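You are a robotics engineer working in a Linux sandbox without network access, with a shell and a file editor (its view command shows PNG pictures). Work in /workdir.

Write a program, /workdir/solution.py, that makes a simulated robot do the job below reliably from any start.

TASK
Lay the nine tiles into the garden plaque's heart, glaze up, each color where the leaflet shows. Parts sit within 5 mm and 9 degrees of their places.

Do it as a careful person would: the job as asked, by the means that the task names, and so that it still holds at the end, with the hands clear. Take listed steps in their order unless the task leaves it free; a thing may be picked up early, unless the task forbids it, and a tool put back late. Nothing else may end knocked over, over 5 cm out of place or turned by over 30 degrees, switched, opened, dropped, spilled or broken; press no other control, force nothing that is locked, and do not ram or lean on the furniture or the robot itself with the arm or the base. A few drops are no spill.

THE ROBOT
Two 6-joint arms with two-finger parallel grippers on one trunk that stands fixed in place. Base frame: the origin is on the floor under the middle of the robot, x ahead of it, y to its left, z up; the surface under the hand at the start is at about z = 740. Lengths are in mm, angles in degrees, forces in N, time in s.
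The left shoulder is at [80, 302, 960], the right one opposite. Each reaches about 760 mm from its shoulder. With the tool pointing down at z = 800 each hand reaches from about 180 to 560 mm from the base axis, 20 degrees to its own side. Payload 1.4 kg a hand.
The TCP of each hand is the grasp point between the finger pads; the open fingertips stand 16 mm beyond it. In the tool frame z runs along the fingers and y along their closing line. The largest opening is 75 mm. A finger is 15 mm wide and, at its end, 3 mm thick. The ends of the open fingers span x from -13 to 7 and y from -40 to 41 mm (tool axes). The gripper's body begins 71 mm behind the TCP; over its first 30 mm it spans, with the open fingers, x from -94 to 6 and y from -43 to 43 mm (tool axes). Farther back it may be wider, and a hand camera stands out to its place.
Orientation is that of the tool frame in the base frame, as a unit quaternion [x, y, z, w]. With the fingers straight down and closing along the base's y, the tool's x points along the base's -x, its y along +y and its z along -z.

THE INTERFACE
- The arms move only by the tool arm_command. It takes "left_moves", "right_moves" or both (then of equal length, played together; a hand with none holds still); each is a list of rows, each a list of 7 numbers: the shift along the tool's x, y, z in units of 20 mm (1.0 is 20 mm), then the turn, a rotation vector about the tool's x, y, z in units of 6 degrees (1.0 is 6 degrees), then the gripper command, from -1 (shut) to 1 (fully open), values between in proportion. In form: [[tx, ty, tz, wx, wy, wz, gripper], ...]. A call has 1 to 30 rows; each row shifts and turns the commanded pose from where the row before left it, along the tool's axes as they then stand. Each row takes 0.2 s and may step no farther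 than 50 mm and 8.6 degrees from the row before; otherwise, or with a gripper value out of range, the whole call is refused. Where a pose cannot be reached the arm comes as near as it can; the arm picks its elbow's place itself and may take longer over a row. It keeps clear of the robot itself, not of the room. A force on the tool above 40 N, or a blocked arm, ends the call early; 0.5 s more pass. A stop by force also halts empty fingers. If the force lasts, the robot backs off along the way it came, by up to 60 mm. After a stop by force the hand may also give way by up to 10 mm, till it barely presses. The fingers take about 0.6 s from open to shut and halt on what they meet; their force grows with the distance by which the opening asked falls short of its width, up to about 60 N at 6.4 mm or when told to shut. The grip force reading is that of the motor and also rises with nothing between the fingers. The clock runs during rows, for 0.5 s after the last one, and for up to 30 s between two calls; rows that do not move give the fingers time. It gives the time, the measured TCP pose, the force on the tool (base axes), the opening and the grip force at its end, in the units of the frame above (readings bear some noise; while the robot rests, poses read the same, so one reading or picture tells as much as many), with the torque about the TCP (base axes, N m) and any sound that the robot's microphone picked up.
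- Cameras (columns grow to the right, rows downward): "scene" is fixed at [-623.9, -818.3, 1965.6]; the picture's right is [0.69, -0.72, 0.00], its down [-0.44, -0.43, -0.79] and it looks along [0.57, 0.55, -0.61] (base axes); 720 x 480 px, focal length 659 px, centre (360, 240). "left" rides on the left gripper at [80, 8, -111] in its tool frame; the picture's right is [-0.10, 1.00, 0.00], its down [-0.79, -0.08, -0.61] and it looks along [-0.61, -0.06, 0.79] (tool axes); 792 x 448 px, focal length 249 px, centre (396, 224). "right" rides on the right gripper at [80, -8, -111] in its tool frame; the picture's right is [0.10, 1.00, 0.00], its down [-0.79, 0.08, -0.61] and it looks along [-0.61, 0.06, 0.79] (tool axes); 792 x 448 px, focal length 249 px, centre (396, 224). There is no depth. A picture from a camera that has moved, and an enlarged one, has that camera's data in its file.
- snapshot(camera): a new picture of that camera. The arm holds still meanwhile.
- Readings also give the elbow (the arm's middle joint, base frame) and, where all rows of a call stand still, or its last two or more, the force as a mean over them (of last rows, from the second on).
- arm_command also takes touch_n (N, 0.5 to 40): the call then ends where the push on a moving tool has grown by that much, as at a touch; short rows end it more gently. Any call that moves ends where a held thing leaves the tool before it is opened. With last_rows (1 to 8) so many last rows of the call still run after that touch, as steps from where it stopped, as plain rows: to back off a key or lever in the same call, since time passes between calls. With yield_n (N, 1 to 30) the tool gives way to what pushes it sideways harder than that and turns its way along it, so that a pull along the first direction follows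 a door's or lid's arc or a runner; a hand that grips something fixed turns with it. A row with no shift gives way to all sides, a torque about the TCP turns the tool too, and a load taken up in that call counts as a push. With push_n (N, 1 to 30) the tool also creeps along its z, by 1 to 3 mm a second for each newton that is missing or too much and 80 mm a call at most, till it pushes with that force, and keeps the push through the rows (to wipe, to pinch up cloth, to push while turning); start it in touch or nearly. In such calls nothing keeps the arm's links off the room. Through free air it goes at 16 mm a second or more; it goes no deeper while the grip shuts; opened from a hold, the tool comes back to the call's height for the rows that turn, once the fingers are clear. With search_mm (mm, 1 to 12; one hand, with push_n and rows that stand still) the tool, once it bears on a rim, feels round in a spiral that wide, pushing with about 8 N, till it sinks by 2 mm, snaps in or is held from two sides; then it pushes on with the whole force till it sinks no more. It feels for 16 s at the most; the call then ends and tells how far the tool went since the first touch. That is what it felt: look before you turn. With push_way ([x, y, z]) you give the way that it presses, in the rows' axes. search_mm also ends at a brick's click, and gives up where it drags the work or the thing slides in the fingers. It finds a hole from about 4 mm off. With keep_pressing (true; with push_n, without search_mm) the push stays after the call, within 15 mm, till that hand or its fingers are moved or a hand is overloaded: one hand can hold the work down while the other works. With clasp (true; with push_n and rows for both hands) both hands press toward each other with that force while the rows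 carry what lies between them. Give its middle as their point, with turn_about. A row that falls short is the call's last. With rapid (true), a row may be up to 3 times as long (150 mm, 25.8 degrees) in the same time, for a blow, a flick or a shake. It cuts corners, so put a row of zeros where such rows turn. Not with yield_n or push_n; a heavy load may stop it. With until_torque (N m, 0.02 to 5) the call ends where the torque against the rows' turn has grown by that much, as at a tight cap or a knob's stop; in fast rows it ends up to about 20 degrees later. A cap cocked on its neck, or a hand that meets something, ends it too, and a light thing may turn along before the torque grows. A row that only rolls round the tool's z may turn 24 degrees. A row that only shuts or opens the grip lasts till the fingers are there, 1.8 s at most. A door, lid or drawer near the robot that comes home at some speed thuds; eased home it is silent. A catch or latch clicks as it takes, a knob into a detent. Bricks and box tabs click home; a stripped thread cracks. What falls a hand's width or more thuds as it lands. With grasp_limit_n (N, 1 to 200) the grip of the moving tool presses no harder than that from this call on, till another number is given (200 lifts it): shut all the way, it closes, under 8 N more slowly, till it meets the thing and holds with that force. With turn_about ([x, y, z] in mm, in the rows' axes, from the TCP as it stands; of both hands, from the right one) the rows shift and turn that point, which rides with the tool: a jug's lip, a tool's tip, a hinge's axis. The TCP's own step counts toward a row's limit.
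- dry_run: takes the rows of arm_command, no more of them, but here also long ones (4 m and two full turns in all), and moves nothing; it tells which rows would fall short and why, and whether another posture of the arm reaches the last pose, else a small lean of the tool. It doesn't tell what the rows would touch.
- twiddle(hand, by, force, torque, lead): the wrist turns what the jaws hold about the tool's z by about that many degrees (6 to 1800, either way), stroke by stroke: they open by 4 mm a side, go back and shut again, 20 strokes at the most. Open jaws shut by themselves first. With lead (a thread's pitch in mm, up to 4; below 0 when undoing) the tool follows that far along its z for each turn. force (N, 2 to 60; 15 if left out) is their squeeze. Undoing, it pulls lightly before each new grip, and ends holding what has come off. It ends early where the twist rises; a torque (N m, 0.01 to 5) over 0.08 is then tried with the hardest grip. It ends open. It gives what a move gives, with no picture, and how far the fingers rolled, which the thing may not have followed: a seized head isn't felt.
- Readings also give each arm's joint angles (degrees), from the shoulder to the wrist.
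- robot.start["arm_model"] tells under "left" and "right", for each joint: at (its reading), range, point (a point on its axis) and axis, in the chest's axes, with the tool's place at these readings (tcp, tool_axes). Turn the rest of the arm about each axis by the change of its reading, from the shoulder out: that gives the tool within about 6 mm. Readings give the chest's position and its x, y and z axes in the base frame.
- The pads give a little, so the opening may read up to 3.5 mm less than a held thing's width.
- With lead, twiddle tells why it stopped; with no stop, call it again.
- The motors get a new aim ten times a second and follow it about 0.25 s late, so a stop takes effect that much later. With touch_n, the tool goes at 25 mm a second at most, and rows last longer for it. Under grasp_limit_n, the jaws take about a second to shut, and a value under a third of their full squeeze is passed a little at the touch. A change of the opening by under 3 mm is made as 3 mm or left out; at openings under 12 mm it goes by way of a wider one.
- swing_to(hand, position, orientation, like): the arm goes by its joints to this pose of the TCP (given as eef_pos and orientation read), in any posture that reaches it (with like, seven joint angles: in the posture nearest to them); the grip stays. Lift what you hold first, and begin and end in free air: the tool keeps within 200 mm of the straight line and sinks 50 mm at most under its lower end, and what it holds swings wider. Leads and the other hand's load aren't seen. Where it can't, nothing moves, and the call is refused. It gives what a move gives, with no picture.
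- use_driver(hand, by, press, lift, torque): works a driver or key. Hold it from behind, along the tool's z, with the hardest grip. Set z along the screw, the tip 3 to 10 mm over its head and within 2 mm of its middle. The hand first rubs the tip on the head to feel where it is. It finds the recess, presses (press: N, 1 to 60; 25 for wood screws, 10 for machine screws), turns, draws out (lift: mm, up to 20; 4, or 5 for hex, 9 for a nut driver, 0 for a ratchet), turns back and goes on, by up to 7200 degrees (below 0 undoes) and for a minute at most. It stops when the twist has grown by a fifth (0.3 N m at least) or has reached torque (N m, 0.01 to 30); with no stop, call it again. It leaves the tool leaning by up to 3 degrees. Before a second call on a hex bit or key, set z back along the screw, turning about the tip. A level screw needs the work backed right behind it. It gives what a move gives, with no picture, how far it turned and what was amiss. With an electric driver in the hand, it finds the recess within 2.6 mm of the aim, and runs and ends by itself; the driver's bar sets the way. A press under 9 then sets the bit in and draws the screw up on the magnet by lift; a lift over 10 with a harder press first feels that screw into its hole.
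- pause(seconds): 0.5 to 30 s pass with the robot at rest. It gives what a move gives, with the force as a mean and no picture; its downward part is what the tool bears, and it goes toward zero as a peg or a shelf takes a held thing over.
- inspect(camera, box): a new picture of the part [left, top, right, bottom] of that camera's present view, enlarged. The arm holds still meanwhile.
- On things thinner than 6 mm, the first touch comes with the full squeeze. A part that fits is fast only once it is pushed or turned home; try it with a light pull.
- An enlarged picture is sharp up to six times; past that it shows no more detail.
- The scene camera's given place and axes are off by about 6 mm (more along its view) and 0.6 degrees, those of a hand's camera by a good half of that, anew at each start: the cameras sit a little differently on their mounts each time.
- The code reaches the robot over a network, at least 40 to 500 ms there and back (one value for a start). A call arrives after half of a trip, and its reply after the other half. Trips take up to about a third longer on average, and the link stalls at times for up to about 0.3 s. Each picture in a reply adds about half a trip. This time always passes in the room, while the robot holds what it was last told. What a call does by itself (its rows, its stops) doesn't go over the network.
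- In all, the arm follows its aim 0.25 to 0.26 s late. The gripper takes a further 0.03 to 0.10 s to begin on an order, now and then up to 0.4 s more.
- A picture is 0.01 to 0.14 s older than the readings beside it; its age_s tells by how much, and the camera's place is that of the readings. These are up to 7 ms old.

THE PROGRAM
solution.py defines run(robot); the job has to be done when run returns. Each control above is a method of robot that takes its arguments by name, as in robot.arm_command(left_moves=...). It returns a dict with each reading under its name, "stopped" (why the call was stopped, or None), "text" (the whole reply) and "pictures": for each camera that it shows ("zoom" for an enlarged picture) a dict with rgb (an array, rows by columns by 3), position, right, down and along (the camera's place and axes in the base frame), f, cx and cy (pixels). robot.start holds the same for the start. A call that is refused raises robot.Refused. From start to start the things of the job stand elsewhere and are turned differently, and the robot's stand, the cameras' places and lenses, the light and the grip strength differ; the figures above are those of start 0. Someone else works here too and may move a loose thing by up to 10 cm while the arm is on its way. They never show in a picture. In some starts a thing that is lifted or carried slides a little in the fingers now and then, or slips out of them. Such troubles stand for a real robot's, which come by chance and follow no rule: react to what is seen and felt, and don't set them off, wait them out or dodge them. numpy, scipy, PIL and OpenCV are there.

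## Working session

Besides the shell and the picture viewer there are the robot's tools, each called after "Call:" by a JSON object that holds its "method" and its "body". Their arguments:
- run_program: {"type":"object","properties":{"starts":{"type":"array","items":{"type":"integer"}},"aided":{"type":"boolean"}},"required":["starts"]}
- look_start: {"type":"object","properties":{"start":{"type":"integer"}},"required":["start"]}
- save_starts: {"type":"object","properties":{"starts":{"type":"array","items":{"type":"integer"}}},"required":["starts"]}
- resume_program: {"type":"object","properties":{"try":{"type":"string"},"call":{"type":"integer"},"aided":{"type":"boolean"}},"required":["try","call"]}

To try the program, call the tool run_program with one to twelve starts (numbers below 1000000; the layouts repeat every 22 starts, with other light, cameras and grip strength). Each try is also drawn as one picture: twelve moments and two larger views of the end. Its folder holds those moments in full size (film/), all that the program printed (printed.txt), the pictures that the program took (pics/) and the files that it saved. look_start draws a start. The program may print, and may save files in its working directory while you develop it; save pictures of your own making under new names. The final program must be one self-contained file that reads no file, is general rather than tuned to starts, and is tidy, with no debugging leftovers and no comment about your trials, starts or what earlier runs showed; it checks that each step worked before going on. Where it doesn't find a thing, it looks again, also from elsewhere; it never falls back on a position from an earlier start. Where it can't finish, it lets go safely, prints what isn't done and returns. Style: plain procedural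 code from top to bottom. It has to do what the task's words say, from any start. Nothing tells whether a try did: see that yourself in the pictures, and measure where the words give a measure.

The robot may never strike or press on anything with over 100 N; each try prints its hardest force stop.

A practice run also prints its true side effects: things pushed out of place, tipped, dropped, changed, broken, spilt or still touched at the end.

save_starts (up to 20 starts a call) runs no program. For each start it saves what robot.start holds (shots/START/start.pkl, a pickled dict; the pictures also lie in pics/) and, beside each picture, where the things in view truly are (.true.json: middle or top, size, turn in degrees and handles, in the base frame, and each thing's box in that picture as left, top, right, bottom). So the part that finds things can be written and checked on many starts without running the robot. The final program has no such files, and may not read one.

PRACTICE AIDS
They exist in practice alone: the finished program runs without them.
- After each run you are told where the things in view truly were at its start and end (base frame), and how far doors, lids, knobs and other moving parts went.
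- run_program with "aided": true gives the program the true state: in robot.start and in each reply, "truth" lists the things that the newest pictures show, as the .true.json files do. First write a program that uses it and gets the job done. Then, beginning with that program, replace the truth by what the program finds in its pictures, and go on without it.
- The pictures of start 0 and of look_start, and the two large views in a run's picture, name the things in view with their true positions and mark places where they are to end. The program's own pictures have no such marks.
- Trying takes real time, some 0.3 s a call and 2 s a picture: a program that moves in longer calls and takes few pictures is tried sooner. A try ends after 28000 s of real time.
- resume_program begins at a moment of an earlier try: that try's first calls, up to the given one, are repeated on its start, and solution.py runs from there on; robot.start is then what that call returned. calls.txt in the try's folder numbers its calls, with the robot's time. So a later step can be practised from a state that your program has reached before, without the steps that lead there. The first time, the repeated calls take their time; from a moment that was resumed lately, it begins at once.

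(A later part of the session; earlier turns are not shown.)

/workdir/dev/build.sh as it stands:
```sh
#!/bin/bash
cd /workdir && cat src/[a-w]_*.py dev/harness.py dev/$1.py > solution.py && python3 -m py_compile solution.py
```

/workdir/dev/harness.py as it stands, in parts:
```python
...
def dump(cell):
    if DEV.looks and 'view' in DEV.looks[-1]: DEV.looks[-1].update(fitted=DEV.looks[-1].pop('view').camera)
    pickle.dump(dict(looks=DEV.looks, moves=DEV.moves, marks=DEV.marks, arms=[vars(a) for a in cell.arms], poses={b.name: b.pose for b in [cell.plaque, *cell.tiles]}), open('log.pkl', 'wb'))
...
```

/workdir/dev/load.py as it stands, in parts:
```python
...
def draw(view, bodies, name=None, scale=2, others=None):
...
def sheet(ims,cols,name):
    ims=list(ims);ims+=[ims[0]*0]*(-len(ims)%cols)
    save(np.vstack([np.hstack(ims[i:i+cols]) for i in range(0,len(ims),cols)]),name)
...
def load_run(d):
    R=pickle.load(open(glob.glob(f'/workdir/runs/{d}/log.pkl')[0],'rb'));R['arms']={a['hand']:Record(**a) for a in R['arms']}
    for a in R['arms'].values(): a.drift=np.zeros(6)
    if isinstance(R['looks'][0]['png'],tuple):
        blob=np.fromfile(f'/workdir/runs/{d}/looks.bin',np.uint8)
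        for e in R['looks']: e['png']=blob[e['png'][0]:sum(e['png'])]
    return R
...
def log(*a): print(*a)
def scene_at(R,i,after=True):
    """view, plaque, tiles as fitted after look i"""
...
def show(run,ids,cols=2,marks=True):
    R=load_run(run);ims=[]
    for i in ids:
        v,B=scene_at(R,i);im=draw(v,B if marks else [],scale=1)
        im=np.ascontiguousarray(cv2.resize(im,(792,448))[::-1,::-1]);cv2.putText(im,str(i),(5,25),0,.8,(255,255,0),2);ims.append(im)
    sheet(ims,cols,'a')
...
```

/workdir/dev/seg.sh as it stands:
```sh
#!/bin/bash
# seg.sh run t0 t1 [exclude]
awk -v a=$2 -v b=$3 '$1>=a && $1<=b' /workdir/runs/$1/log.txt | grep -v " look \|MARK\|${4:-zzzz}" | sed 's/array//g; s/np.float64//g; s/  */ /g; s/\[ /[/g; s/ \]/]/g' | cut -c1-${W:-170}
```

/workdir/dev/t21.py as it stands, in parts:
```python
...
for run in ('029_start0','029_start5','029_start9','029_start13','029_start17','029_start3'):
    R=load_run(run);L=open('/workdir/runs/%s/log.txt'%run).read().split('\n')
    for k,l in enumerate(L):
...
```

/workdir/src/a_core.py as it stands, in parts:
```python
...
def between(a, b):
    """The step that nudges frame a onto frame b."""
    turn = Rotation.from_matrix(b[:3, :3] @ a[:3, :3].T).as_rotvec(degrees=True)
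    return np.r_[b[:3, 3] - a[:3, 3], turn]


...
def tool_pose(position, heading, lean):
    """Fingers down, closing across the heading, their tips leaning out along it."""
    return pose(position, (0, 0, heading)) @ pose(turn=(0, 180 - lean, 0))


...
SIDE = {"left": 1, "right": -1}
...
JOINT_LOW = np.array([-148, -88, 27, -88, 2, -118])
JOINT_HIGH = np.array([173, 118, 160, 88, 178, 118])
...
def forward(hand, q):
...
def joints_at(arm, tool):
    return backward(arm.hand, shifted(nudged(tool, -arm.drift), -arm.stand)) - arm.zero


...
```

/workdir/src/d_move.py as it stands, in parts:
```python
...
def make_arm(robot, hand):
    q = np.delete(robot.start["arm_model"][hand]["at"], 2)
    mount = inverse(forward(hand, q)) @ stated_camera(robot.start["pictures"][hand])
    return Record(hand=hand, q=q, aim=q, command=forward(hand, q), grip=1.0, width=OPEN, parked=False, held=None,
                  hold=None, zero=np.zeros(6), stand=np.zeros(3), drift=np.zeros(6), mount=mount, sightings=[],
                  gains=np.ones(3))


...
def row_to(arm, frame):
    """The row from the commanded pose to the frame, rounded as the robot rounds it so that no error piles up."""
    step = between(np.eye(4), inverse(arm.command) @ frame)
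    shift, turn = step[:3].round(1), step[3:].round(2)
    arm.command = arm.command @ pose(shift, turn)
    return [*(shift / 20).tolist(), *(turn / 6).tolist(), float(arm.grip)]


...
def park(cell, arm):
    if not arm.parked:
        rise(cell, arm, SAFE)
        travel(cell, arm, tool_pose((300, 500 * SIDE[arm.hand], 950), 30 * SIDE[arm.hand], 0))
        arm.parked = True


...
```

```bash
cd /workdir; W=200 dev/seg.sh 037_start120 1055 1150 "miss\|gap\|entry"; grep -n "red" runs/037_start120/log.txt | grep "locate\|moved" | sed 's/array//g; s/  */ /g' | cut -c1-170 | tail -22; grep " cal " runs/037_start120/log.txt | sed 's/array//g; s/  */ /g'
```

```text
1058.5 down [0.35 0.38 0.46 1.18 0.24 -0.12] lead [-0.09 0.82 -0.5 -0.23 -0.37 0.19]
1059.9 plaque 0.99 [0.09 -0.03 0.01 -0.01 -0.02 -0.05] drift [0. 0.67 -0.67]
1059.9 held orange 0.96 [0.07 -0.2 0.06 -0.35 0.75 -0.02] lvl [0.63 -1.47] depth 8.5
1064.9 plaque 0.94 [0.31 -0.55 -0.22 -0.01 0.02 -0.08] drift [0.1 0.64 -0.66]
1064.9 held orange 0.9 [-0.09 -0.4 0.02 0.65 0.17 -0.52] lvl [-0.37 -1.78] depth 8.4
1071.7 plaque 0.97 [-0.19 -0.05 -0.19 0.07 0.04 0.02] drift [0.41 0.09 -0.88]
1071.7 moved yellow [-0.3 0.03 -1.67] place [-1.81 1.27 0.3]
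1071.7 propped? flat 0.94 tilted 0.94 raised 0.2 -0.3 [0.02 0.11 -0.05 0.35 -0.1 0.07]
1071.7 locate orange 0.94 [-0.96 -0.55 0. 0. -0. 1.24] cam [0. 0. -0.] place [-1.39 -1.25 0. 0.69] up 1.0
1071.7 PLAN red None ('push', 'left', (2.3), 0, ([1.27, -14.06]), 'z 761.5', 'lean 27') None
1097.3 plaque 0.97 [1.13 -1.53 3.21 -0.25 0.08 0.1] drift [0. 0. 0.]
1097.3 propped? flat 0.81 tilted 0.96 raised 1.8 1.2 [-0.44 0.1 1.47 -0.6 0.13 -0.83]
1097.3 locate red 0.81 [-0.24 -9.37 0. 0. -0. 0.46] cam [0. -0. 0.] place [-1.25 -0.94 0. 0.37] up 1.0
1103.2 plaque 0.98 [0.6 0.03 0.68 -0.04 0.05 -0.02] drift [1.13 -1.53 3.21]
1103.2 propped? flat 0.95 tilted 1.00 raised 1.7 0.6 [-1.47 0.25 1.19 1.15 0.41 -0.31]
1103.2 locate red 0.95 [0.44 -0.09 -0. 0. 0. 0.25] cam [0. -0. 0.] place [-0.81 -1.03 -0. 0.63] up 1.0
1109.4 down [-2.07 1.91 -1.96 0.18 -0.39 -0.11] lead [0.15 1.22 -0.19 0.29 0.16 -0.34]
1109.4 plaque 0.93 [0.68 -0. 0.52 -0.02 0. 0.03] drift [1.73 -1.5 3.9]
1109.4 moved teal [-1.34 0.26 0.2] place [-0.33 0.58 0.06]
1109.4 propped? flat 0.99 tilted 1.00 raised 0.2 -0.3 [0.26 -0.27 0. 0.57 0.17 0.74]
1109.4 locate red 0.99 [0.09 0.37 0. -0. -0. -0.35] cam [-0. -0. -0.] place [-0.9 -0.72 0. -0.72] up 1.0
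1117.3 at rest [0.55 -0.48 0.52 -1. -0.91 0.07] lead [0.14 -0.02 -0.45 0.1 0.05 -0.15]
1120.1 pushed [-0.93 -0.14 -0.66] lead [0.2 -0.02 -0.36 -0.01 -0.04 -0.14]
1125.7 pushed [-1.39 -0.4 -1.76] lead [0.53 0.1 0.13 -0.39 -0.74 0.11]
1132.7 pushed [0.22 -1.81 -1.41] lead [0.95 0.15 -0.15 -1.66 -1.75 0.47]
1138.3 plaque 0.99 [-1.05 0.45 -3.34 0.22 0.11 0.09] drift [2.41 -1.5 4.42]
1138.3 moved blue [-0.02 -1.41 0.86] place [1.11 -0.48 1.25]
1138.3 moved white [-0.92 -1.42 1.82] place [-1.87 0.1 1.75]
1138.3 moved red [-0.16 -4.52 2.7] place [-1.06 -5.23 1.99]
1138.3 moved pink [1.84 -2.62 1.12] place [-0.69 -2.39 0.98]
1138.3 propped? flat 1.00 tilted 0.98 raised 0.8 -0.4 [-0.23 0.01 0.26 1.28 0.49 -0.06]
1138.3 locate red 1.0 [0.89 0.12 -0. 0. 0. -1.69] cam [0. 0. 0.] place [-0.17 -5.11 -0. 0.3] up 1.0
1138.3 PLAN red None None None
1148.8 plaque 0.98 [1.69 -0.05 0.89 0.19 0.08 0.13] drift [0. 0. 0.]
1148.8 moved teal [-1.4 -2.28 0.77] place [-1.73 -1.7 0.82]
1148.8 propped? flat 1.00 tilted 1.00 raised -0.2 -0.4 [-0.05 -0.61 -0.29 -0.15 0.1 -0.79]
1148.8 locate green 1.0 [-0.9 0.49 -0. 0. 0. 0.5] cam [0. 0. 0.] place [0.21 1.45 -0. 1.18] up 1.0
1148.8 plaque 0.98 [-0.14 -0.08 0.06 -0.01 -0. -0.03] drift [1.69 -0.05 0.89]
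1148.8 propped? flat 1.00 tilted 1.00 raised 0.1 -0.0 [0.04 0.01 0.01 0.04 -0.07 0.07]
1148.8 locate blue 1.0 [1.2 0.08 -0. -0. 0. -0.1] cam [-0. -0. -0.] place [1.41 -0.07 0. 0.75] up 1.0
1148.8 plaque 0.99 [-0.12 -0.07 0.06 -0. 0.01 -0.01] drift [1.55 -0.13 0.95]
1148.8 propped? flat 0.81 tilted 0.90 raised 1.2 0.1 [0.23 0.16 0.59 -0.87 -0.85 -0.05]
1148.8 locate teal 0.81 [0.09 0.08 -0. -0. 0. 0.04] cam [-0. -0. -0.] place [-1.79 -1.75 0. 0.81] up 1.0
1148.8 plaque 0.96 [-0.23 -0.13 0.11 -0. -0. -0.04] drift [1.43 -0.2 1.01]
1148.8 propped? flat 1.00 tilted 0.95 raised 0.2 -0.1 [0.03 -0.04 0.04 0.22 0.22 0.05]
1148.8 locate white 1.0 [0.11 0.12 -0. -0. 0. 0.07] cam [-0. 0. 0.] place [-1.9 0.11 -0. 1.45] up 1.0
1148.8 plaque 0.96 [-0.13 -0.07 0.06 -0.01 -0.01 -0.03] drift [1.2 -0.33 1.12]
1148.8 moved blue [-1.11 -0.09 0.18] place [0.31 -0.17 0.94]
1148.8 propped? flat 0.98 tilted 1.00 raised -0.1 -0.6 [0.33 -0.02 -0.3 0.54 -0.04 -0.2]
1148.8 locate red 0.98 [-0.05 -0.05 -0. 0. 0. 0.92] cam [-0. 0. -0.] place [-0.65 -5.29 0. 1.76] up 1.0
1148.8 plaque 0.98 [-0.16 -0.09 0.09 -0.01 -0.01 -0.01] drift [1.06 -0.4 1.18]
1148.8 moved purple [-0.13 0.09 -1.56] place [-1.51 1.86 -0.37]
1148.8 propped? flat 0.98 tilted 0.98 raised 0.3 0.0 [-0.12 0.03 0.15 0.13 0.25 0.13]
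1148.8 locate pink 0.98 [-0.04 0.09 0. -0. -0. -0.14] cam [0. -0. -0.] place [-0.58 -2.46 0. 0.73] up 1.0
1148.8 plaque 0.96 [-0.1 -0.07 0.07 0. -0. -0.02] drift [0.9 -0.49 1.27]
1148.8 propped? flat 1.00 tilted 1.00 raised 0.1 0.0 [-0.05 0.07 0.06 0.1 0.09 0.08]
1148.8 locate purple 1.0 [0.2 -0.33 -0. -0. 0. 0.78] cam [0. 0. -0.] place [-1.4 1.5 0. 1.21] up 1.0
1148.8 plaque 0.98 [-0.13 -0.07 0.1 -0. -0.01 -0.] drift [0.8 -0.56 1.33]
1148.8 propped? flat 0.96 tilted 0.96 raised 0.8 0.5 [-0.59 0.66 0.68 -0.23 -0.26 -0.07]
1148.8 locate yellow 0.96 [-0.06 0.6 -0. -0. -0. -0.04] cam [0. -0. -0.] place [-2.25 2.07 0. -0.] up 1.0
1148.8 plaque 0.98 [-0.06 -0.05 0.08 -0.01 0.01 -0.03] drift [0.67 -0.63 1.43]
1148.8 propped? flat 1.00 tilted 1.00 raised 0.6 0.2 [-0.3 0.3 0.41 -0.17 -0.43 0.1]
1148.8 locate orange 1.0 [-0.26 0.42 0. -0. -0. -0.2] cam [0. -0. -0.] place [-1.69 -0.23 0. 1.03] up 1.0
1148.8 PLAN red None None None
280: 571.0 locate red 0.89 [-1.57 -1.22 -0. 0. 0. -0.37] cam [-0.05 -0.02 -0.44] place up 1.0
282: 573.8 locate red 0.96 [ 0.04 -0.12 -0. 0. 0. 0.19] cam [-0.01 0.02 1.14] place up 1.0
285: 579.4 locate red 0.99 [ 0.04 0.41 0. -0. -0. -0.01] cam [-0.01 -0.07 0.16] place up 1.0
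296: 608.3 locate red 0.92 [ 0.87 -0.84 0. 0. -0. -0.11] cam [ 0.19 -0.09 -2.47] place up 1.0
300: 626.1 locate red 0.99 [ 2.5 -1.67 -0. 0. 0. -0.09] cam [-0.37 0.3 -0.96] place up 1.0
302: 629.0 locate red 0.96 [-0.16 0.29 -0. -0. -0. -0.27] cam [ 0.03 -0.05 1.17] place up 1.0
305: 633.2 locate red 0.91 [-1.24 0.83 0. -0. 0. 0.46] cam [-0.01 -0.05 0.44] place up 1.0
332: 665.4 locate red 0.93 [-0.4 -0.63 0. -0. 0. 0.24] cam [ 0. 0. -0.] place [-0.99 -1.34 0. -0.09] up 1.0
363: 746.0 moved red [ 0.02 -0.22 1.16] place [-0.97 -1.55 1.07]
387: 773.7 moved red [ 0.3 1.33 -0.57] place [-1.18 -0.54 -0.08]
540:1052.8 moved red [ 0.23 9.84 -0.5 ] place [-1. 8.42 -0.08]
572:1097.3 locate red 0.81 [-0.24 -9.37 0. 0. -0. 0.46] cam [ 0. -0. 0.] place [-1.25 -0.94 0. 0.37] up 1.0
577:1103.2 locate red 0.95 [ 0.44 -0.09 -0. 0. 0. 0.25] cam [ 0. -0. 0.] place [-0.81 -1.03 -0. 0.63] up 1.0
584:1109.4 locate red 0.99 [ 0.09 0.37 0. -0. -0. -0.35] cam [-0. -0. -0.] place [-0.9 -0.72 0. -0.72] up 1.0
593:1138.3 moved red [-0.16 -4.52 2.7 ] place [-1.06 -5.23 1.99]
597:1138.3 locate red 1.0 [ 0.89 0.12 -0. 0. 0. -1.69] cam [0. 0. 0.] place [-0.17 -5.11 -0. 0.3 ] up 1.0
627:1148.8 locate red 0.98 [-0.05 -0.05 -0. 0. 0. 0.92] cam [-0. 0. -0.] place [-0.65 -5.29 0. 1.76] up 1.0
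676:1176.5 locate red 0.99 [-0.12 0.02 -0. 0. 0. 1.04] cam [-0. 0. -0.] place [-0.72 -5.26 0. 1.8 ] up 1.0
725:1203.3 locate red 0.98 [-0.13 0.16 -0. -0. 0. -0.23] cam [ 0. -0. 0.] place [-0.76 -5.06 -0. 0.65] up 1.0
774:1232.1 locate red 0.98 [-0.24 0.1 0. 0. -0. 0.25] cam [-0. 0. -0.] place [-0.73 -5.16 0. 0.94] up 1.0
 187.7 cal [(6, ([ 0.05, 1.58, -1.62, 5.28, 4.25, -2.06]), ([-0.02, 0.4 , -1.59])), (6, ([ 1.02, -0.17, 0.44, -0.17, -0.46, -2.57]), ([ 0.02, -0.4 , 0.23]))] worst 2.732779604336071 [510.56 -91.51 740. ] -43.49169647513622
```

```bash
cd /workdir/dev; sed -n 535,543p ../runs/037_start120/log.txt | cut -c1-150; for s in 112 114 116 118 125 126; do grep " look " ../runs/037_start$s/log.txt | tail -1; done; cat > /tmp/v1.py <<'E'
exec(open('load.py').read())
import re
L=[l for l in open('/workdir/runs/037_start120/log.txt') if ' look ' in l and l.startswith('1052.8')]
i=int(L[0].split()[2]); print(i)
show('037_start120',[i-2,i],cols=2)
E
python3 /tmp/v1.py; ls ../runs/037_start118/film | tail -3
```

```text
1033.7   locate orange 0.99 [ 0.48 -0.41  0.   -0.    0.    0.03] cam [-0.   -0.02  0.06] place  up 1.0
1037.6   at rest [-0.68 -0.71  0.99  0.12 -0.82  0.07] lead [-0.1  -0.08 -0.   -0.01  0.45 -0.26]
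1039.4   closed 49.9 51.6 41.9 [-0.54 -0.57  0.94  0.18 -0.87  0.07]
1052.8 look 168 right f=439 call 519
1052.8   plaque 0.96 [ 0.    0.67 -0.67 -0.45  0.11  0.15] drift [0. 0. 0.]
1052.8     moved red [ 0.23  9.84 -0.5 ] place [-1.    8.42 -0.08]
1052.8 look 169 right f=748 call 520
1052.8   held orange 0.94 [ 0.33  0.99  0.39 -0.16 -0.74 -0.48] lvl [ 1.23 -0.21] depth 8.3
1052.8   entry [3.03 1.83] seat [-0.59  0.01] wall 1.8 tiles 0.6
2149.0 look 397 left f=1239 call 998
2754.8 look 244 right f=648 call 1800
2522.3 look 343 left f=769 call 1088
1637.0 look 277 left f=1239 call 696
1604.5 look 249 right f=1071 call 748
2503.1 look 502 right f=1104 call 1147
168
09_1185s.png
10_1464s.png
11_1671s.png
```

View /workdir/tmp/a.png

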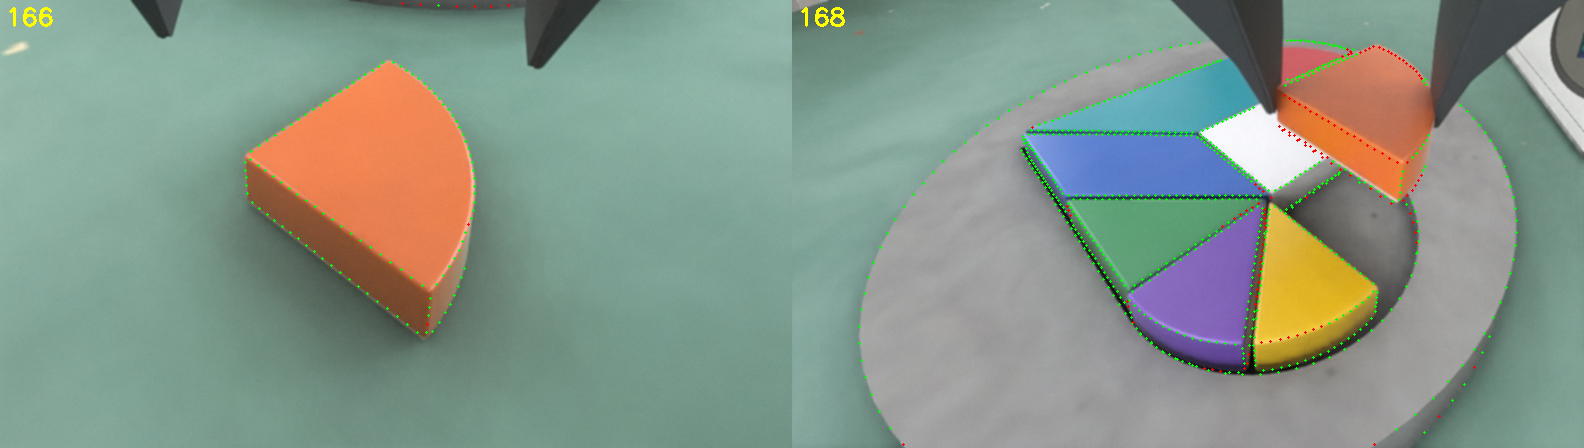

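```bash
cd /workdir/dev; cat > /tmp/v1.py <<'E'
exec(open('load.py').read())
def pick(run,t,k=0):
    L=[l.split() for l in open('/workdir/runs/%s/log.txt'%run) if ' look ' in l]
    L=[l for l in L if abs(float(l[0])-t)<0.06]
    return int(L[k][2])
ims=[]
for run,t,k in [('037_start112',2149.0,-1),('037_start114',724.0,-1),('037_start116',1226.6,-1),('037_start118',1048.6,-1),('037_start125',1382.4,-1),('037_start126',1001.9,-1)]:
    R=load_run(run);i=pick(run,t,k)
    v,B=scene_at(R,i);im=draw(v,B,scale=1)
    im=np.ascontiguousarray(cv2.resize(im,(792,448))[::-1,::-1]);cv2.putText(im,run[-3:]+' '+str(i),(5,25),0,.8,(255,255,0),2);ims.append(im)
sheet(ims,2,'a')
E
python3 /tmp/v1.py
```

```text
Traceback (most recent call last):
  File "/tmp/v1.py", line 8, in <module>
    R=load_run(run);i=pick(run,t,k)
                      ~~~~^^^^^^^^^
  File "/tmp/v1.py", line 5, in pick
    return int(L[k][2])
               ~^^^
IndexError: list index out of range
```

View /workdir/tmp/a.png

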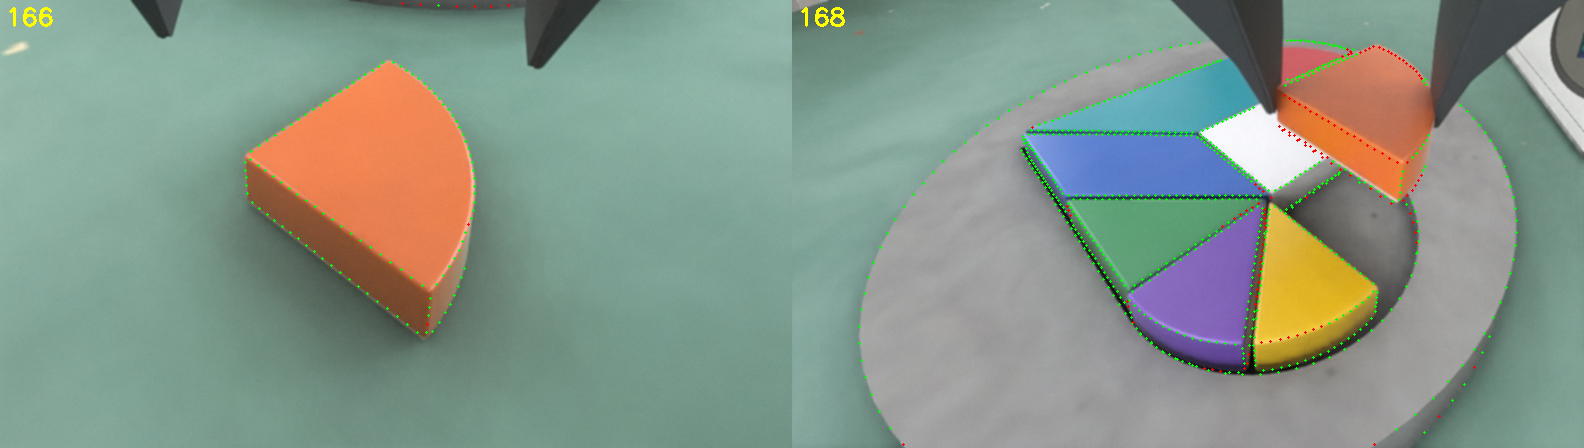

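```bash
cd /workdir/dev; cat >> load.py <<'E'

def pick(R,t,k=0):
    return max(i for i,e in enumerate(R['looks']) if e['t']<=t+0.06)+k
def gallery(items,cols=2,marks=True,size=(792,448)):
    ims=[];cache={}
    for run,t,k in items:
        R=cache.get(run) or cache.setdefault(run,load_run(run));i=pick(R,t,k) if t is not None else k
        v,B=scene_at(R,i);im=draw(v,B if marks else [],scale=1)
        im=np.ascontiguousarray(cv2.resize(im,size,interpolation=cv2.INTER_AREA)[::-1,::-1]);cv2.putText(im,'%s #%d t%d'%(run[-3:],i,R['looks'][i]['t']),(5,25),0,.7,(255,255,0),2);ims.append(im)
    sheet(ims,cols,'a')
E
cat > /tmp/v1.py <<'E'
exec(open('load.py').read())
gallery([('037_start112',2066,0),('037_start114',724.0,0),('037_start116',1226.6,0),('037_start118',1048.6,0),('037_start125',1382.4,0),('037_start126',1001.9,0)])
E
python3 /tmp/v1.py
```

```text
(no output)
```

View /workdir/tmp/a.png

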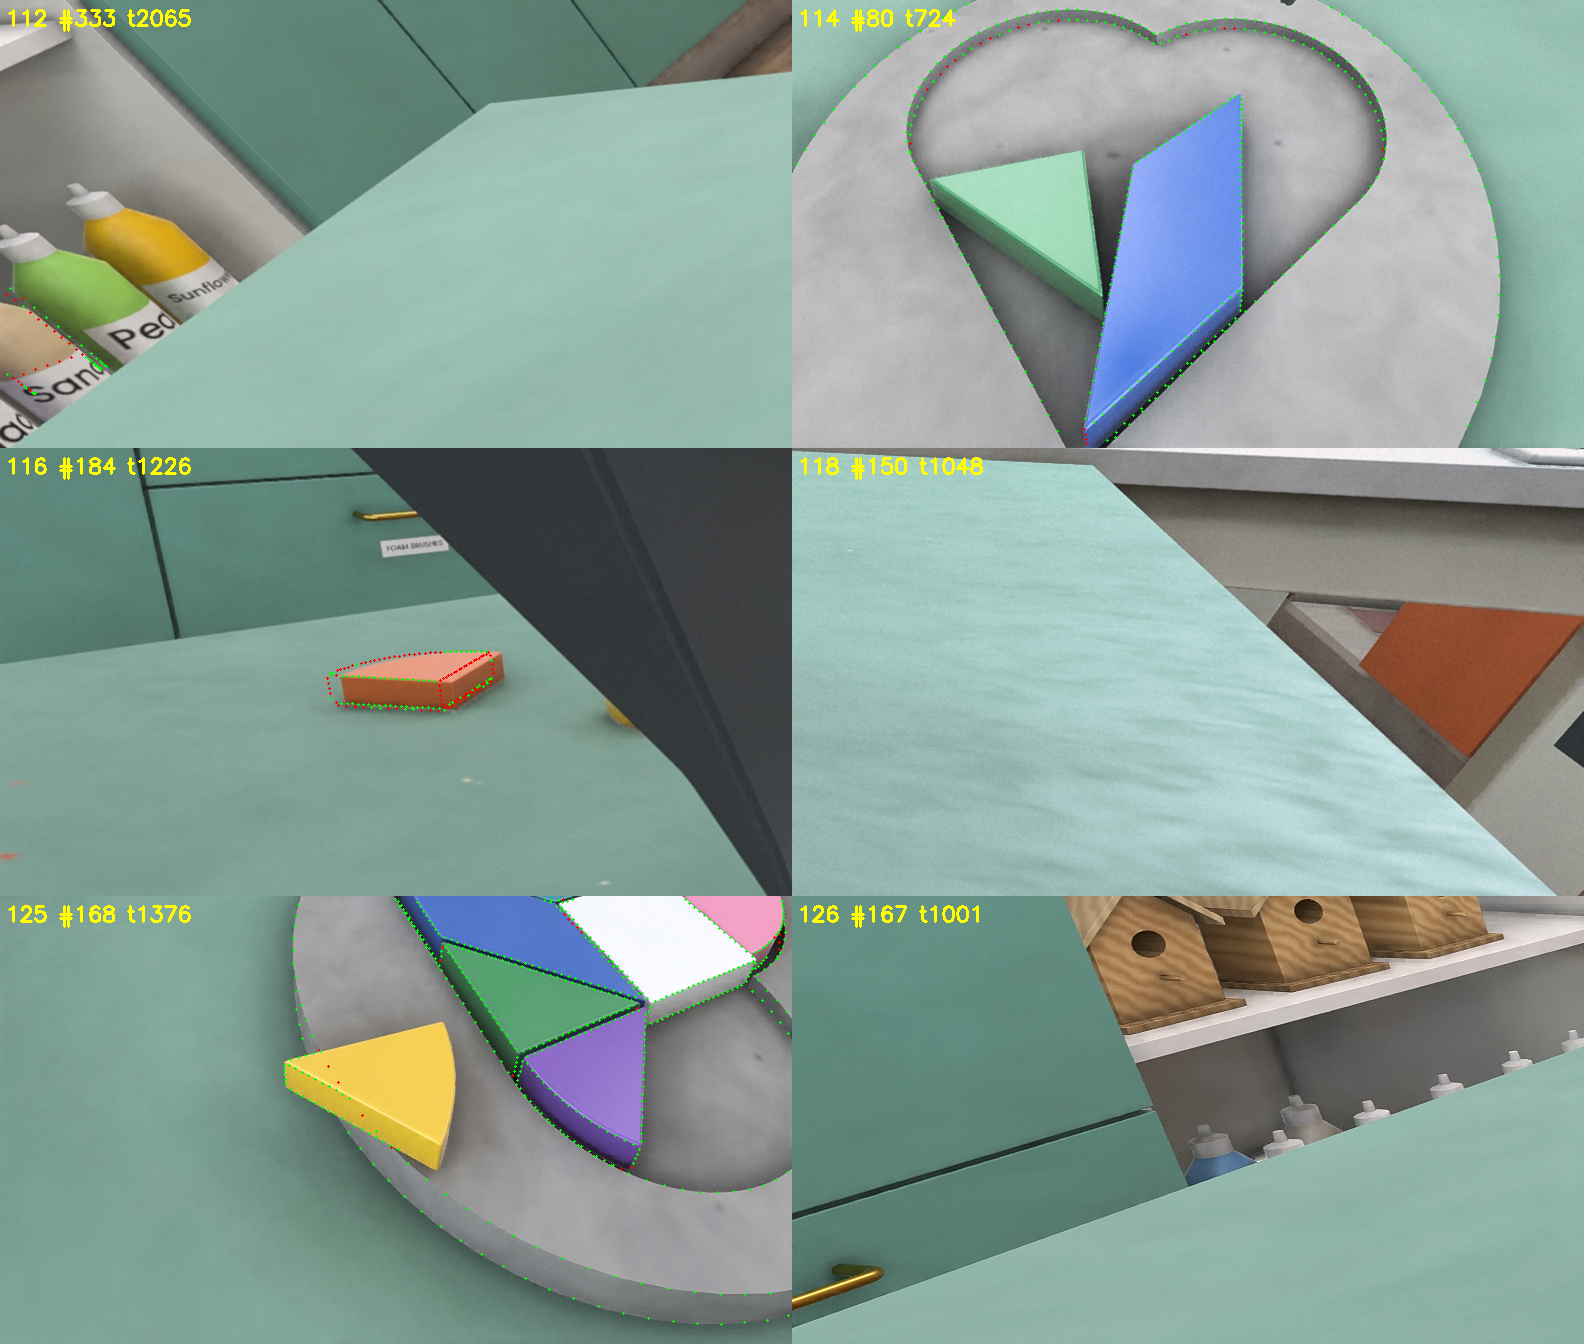

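```bash
cd /workdir; grep -n "sabotage\|dropped" runs/037_start114/log.txt | head -3; W=175 dev/seg.sh 037_start114 290 724 "miss\|gap\|entry\|plaque\|held\|down\|moved" | grep -i "green\|SETBACK\|propped" | tail -22; echo; W=175 dev/seg.sh 037_start125 1352 1383 "plaque"; 
```

```text
65: 283.2 SETBACK sabotage green [-39.72  -7.42] up 0.8
66: 290.4 SETBACK dropped
 299.6 propped? flat 0.57 tilted 0.73 raised 5.6 -0.1 [0.06 0.97 3.59 2.39 -5.95 0.67]
 299.6 rest green [0. 0. 1. 7.5] 0.26
 299.6 rest green [0. 0. -1. 7.5] 0.23
 299.6 rest green [0. 1. 0. 16.86] 0.46
 299.6 rest green [-1. 0. 0. 16.86] 0.18
 299.6 rest green [0.71 -0.71 0. 11.92] 0.35
 299.6 locate green 0.3 [0.25 12.69 15.59 1.51 -6.26 17.25] cam [-0. -0. -0.] place [-20.22 71.41 3.59 70.18] up 1.0
 299.6 rest green [0. 0. 1. 7.5] 0.37
 299.6 rest green [0. 0. -1. 7.5] 0.18
 299.6 rest green [0. 1. 0. 16.86] 0.81
 299.6 rest green [-1. 0. 0. 16.86] 0.78
 299.6 rest green [0.71 -0.71 0. 11.92] 0.66
 299.6 locate green 0.81 [23.58 2.25 9.36 30.13 110.01 110.01] cam [0.02 0.03 0.05] place up -0.0
 299.6 rest green [0. 0. 1. 7.5] 0.2
 299.6 rest green [0. 0. -1. 7.5] 0.14
 299.6 rest green [0. 1. 0. 16.86] 0.38
 299.6 rest green [-1. 0. 0. 16.86] 0.16
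 299.6 rest green [0.71 -0.71 0. 11.92] 0.47
 299.6 locate green 0.19 [-12.93 17.97 0. -0. 0. 101.91] cam [0.16 -0.02 -0.05] place up 1.0
 299.6 PLAN topple green None
 724.0 propped? flat 1.00 tilted 1.00 raised 0.4 -0.5 [0.1 0.08 -0.05 0.91 -0.38 -0.07]
 724.0 PLAN topple green None

1352.3 SETBACK dropped
1364.6 moved pink [0.01 1.54 2.78] place [-2.06 0.07 -0.89]
1364.6 propped? flat 0.96 tilted 0.96 raised 0.4 -0.8 [-0.01 -0.03 -0.08 0.92 -1.11 -0.09]
1364.6 locate yellow 0.96 [-11.97 -2.35 18. -0. -0. 39.35] cam [0. 0. -0.] place [-83.6 -28.75 6. 83.5] up 1.0
1364.6 PLAN yellow ('right', (67.5), 21, '', 'direct') None None
1376.8 propped? flat 1.00 tilted 1.00 raised 0.4 -0.7 [0.08 -0.01 -0.08 -1.34 0.38 0.28]
1376.8 locate yellow 1.0 [-7.31 9.79 -18. -0. 0. -0.08] cam [-0. 0. -0.] place [-90.91 -18.96 -12. 83.42] up 1.0
1376.8 SETBACK the yellow tile is not where it was seen
1382.4 PLAN yellow None None None
1382.4 PLAN orange ('left', (315.0), 0, '', (([325., -50.]), 0)) None None
```

```bash
cd /workdir; W=175 dev/seg.sh 037_start118 887 1049 "plaque\|rest " | cut -c1-150 | head -40; echo; W=150 dev/seg.sh 037_start116 1216 1227 "plaque\|rest " 
```

```text
 887.5 SETBACK dropped
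 898.0 propped? flat 0.56 tilted 0.65 raised 6.2 -0.2 [0.28 -0.98 2.44 -6.91 0.98 -1.55]
 898.0 locate pink 0.65 [-11.73 2.74 2.44 -6.11 3.74 45.15] cam [-0.02 0.14 0.08] place up 1.0
 898.0 propped? flat 0.69 tilted 0.80 raised 0.8 -1.0 [-0.3 0.26 -0.11 -0.42 1.35 0.2]
 898.0 locate pink 0.5 [7.58 -24.28 0. 0. 0. -126.16] cam [-0.01 -0.06 -0.01] place up 1.0
 898.0 propped? flat 0.47 tilted 0.59 raised 8.3 -1.7 [-0.15 -0.51 2.66 -10.86 -0.3 -2.3]
 898.0 locate pink 0.59 [-2.99 8.46 20.66 -10.56 -3.07 -31.47] cam [-0.08 -0.04 0.76] place up 1.0
 898.0 locate pink 0.14 [36.57 5.11 -0. 0. -0. -157.57] cam [0.31 -0.03 0.01] place up 1.0
 898.0 locate pink 0.12 [-30.69 23.7 -0. 0. 0. -155.33] cam [-0.21 0. 0.24] place up 1.0
 898.0 locate pink 0.18 [23.58 33.75 0. -0. 0. 41.6] cam [-0.02 -0.05 -0.07] place up 1.0
 932.1 propped? flat 0.49 tilted 0.56 raised 0.6 -1.6 [0.45 -0.08 -0.34 -1.95 -1.21 -1.27]
 932.1 locate pink 0.49 [-17.99 -7.01 18. 0. -0. 29.94] cam [-0. 0.04 0.16] place up 1.0
 932.1 propped? flat 0.54 tilted 0.62 raised 0.3 -1.0 [-0.27 0.18 -0.39 0.8 0.78 0.51]
 932.1 locate pink 0.54 [3.65 6.57 0. 0. -0. -31.55] cam [0.09 0.03 -0.04] place up 1.0
 932.1 locate pink 0.45 [12.84 9.2 -0. -0. -0. -71.57] cam [-0.14 -0.1 0.14] place up 1.0
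 932.1 locate pink 0.14 [-47.98 -11.94 0. -0. -0. 2.15] cam [0.08 0.04 -0.3] place up 1.0
 932.1 locate pink 0.12 [13.2 25.26 0. -0. 0. -114.8] cam [-0.01 -0.03 -0.02] place up 1.0
 932.1 locate pink 0.15 [-2.01 4.01 0. -0. -0. -120.51] cam [-0.03 -0.01 -0.05] place up 1.0
1026.2 spotted pink 0.64 (([543.25, 212.]), 46)
1048.6 propped? flat 0.63 tilted 0.72 raised 4.7 -0.2 [0.4 -0.66 1.96 -5.08 1.78 -0.19]
1048.6 locate pink 0.72 [-6.63 6.01 1.96 -4.12 3.68 44.78] cam [0.11 -0.06 -0.46] place up 1.0
1048.6 propped? flat 0.49 tilted 0.71 raised 1.4 -3.1 [-0.73 -0.33 -0.57 -3.16 3.45 -1.21]
1048.6 locate pink 0.71 [3.99 -5.92 -0.57 -3.17 3.44 -1.61] cam [0.11 -0.08 -0.08] place up 1.0
1048.6 locate pink 0.53 [-0.03 8.33 -0. -0. -0. 42.] cam [-0.08 0. 0.28] place up 1.0
1048.6 locate pink 0.55 [27.32 11.93 0. 0. -0. 175.97] cam [0.09 0. -0.15] place up 1.0
1048.6 locate pink 0.16 [-15.55 -3.44 0. 0. -0. -176.24] cam [-0.04 -0.32 -0.1] place up 1.0
1048.6 locate pink 0.13 [-17.23 -83.58 -0. -0. 0. 93.63] cam [-0.09 -0.23 0.28] place up 1.0
1048.6 PLAN pink None None None
1048.6 PLAN purple ('right', (90.0), 27, '', 'direct') None None

1216.9 SETBACK dropped
1226.6 moved green [-1.16 0.1 -0.76] place [-1.3 0.02 0.15]
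1226.6 propped? flat 0.81 tilted 0.98 raised -0.6 -1.8 [0.77 0.31 -1.01 -0.64 1.29 0.26]
1226.6 locate purple 0.81 [-4.92 -1.53 12. -0. 0. -76.64] cam [-0. -0. 0.] place [39.02 9.39 -0. -30.93] up 1.0
1226.6 propped? flat 0.62 tilted 0.98 raised 0.3 -1.5 [-0.81 0.06 -0.34 -1.57 1.39 -0.43]
1226.6 locate purple 0.62 [12.11 -5.27 12. -0. -0. -1.21] cam [0. -0. 0.] place [40.01 9.29 0. -30.56] up 1.0
1226.6 locate purple 0.46 [29.07 6.07 -0. 0. -0. -106.79] cam [0.07 0.1 0.05] place up 1.0
1226.6 locate purple 0.41 [23.44 26.54 0. -0. -0. -73.04] cam [-0. -0.02 -0.18] place up 1.0
1226.6 propped? flat 0.68 tilted 0.62 raised 14.2 0.9 [0.58 -0.39 6.61 -16.75 5.48 -1.25]
1226.6 locate purple 0.2 [-23.57 -37.33 -0. -0. 0. -97.] cam [-0.22 -0.35 0.23] place up 1.0
1226.6 propped? flat 0.86 tilted 0.90 raised 0.4 -0.3 [0.04 0.19 0.09 0.71 -0.17 0.22]
1226.6 locate purple 0.26 [-12.93 -30.25 -0. 0. -0. 174.64] cam [-0.14 0.05 0.29] place up 1.0
1226.6 PLAN purple None None None
1226.6 PLAN yellow ('left', (180.0), 46, '', (([375., -50.]), 45)) None None
```

```bash
cd /workdir; cp -r src tmp/src_037; cat > dev/x19.py <<'E'
def run(robot):
    cell = Record(robot=robot, arms=[make_arm(robot, hand) for hand in SIDE])
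    rng = np.random.default_rng(int(abs(robot.start['left_eef_pos'][0] * 100)))
    out = []
    for arm in cell.arms: park(cell, arm)
    while len(out) < 260:
        arm = cell.arms[rng.integers(2)]
        s = SIDE[arm.hand]
        tool = tool_pose((rng.uniform(200, 480), s * rng.uniform(-260, 200), rng.choice([755, 755, 865])), rng.uniform(0, 360), rng.uniform(0, 55))
        q = joints_at(arm, tool)
        if min((q - JOINT_LOW).min(), (JOINT_HIGH - q).min()) < 3 or np.abs(between(forward(arm.hand, q), tool)).max() > 0.5: continue
        if np.hypot(*(tool[:2, 3] - 166 * tool[:2, 2])) > 340: continue
        keep, rows = arm.command, []
        mid = q.copy(); mid[0] = min(q[0], 0)
        for qq in [*np.linspace(arm.aim, mid, 6)[1:], *np.linspace(mid, q, 9)[1:]]:
            rows.append(row_to(arm, forward(arm.hand, qq)))
        arm.command = keep
        try: reply = robot.dry_run(**{arm.hand + '_moves': rows})['text']
        except robot.Refused as e: reply = 'REF ' + str(e)
        out.append((arm.hand, tool, q, reply))
    pickle.dump(out, open('dry.pkl', 'wb'))
E
dev/build.sh x19
```

```text
(no output)
```

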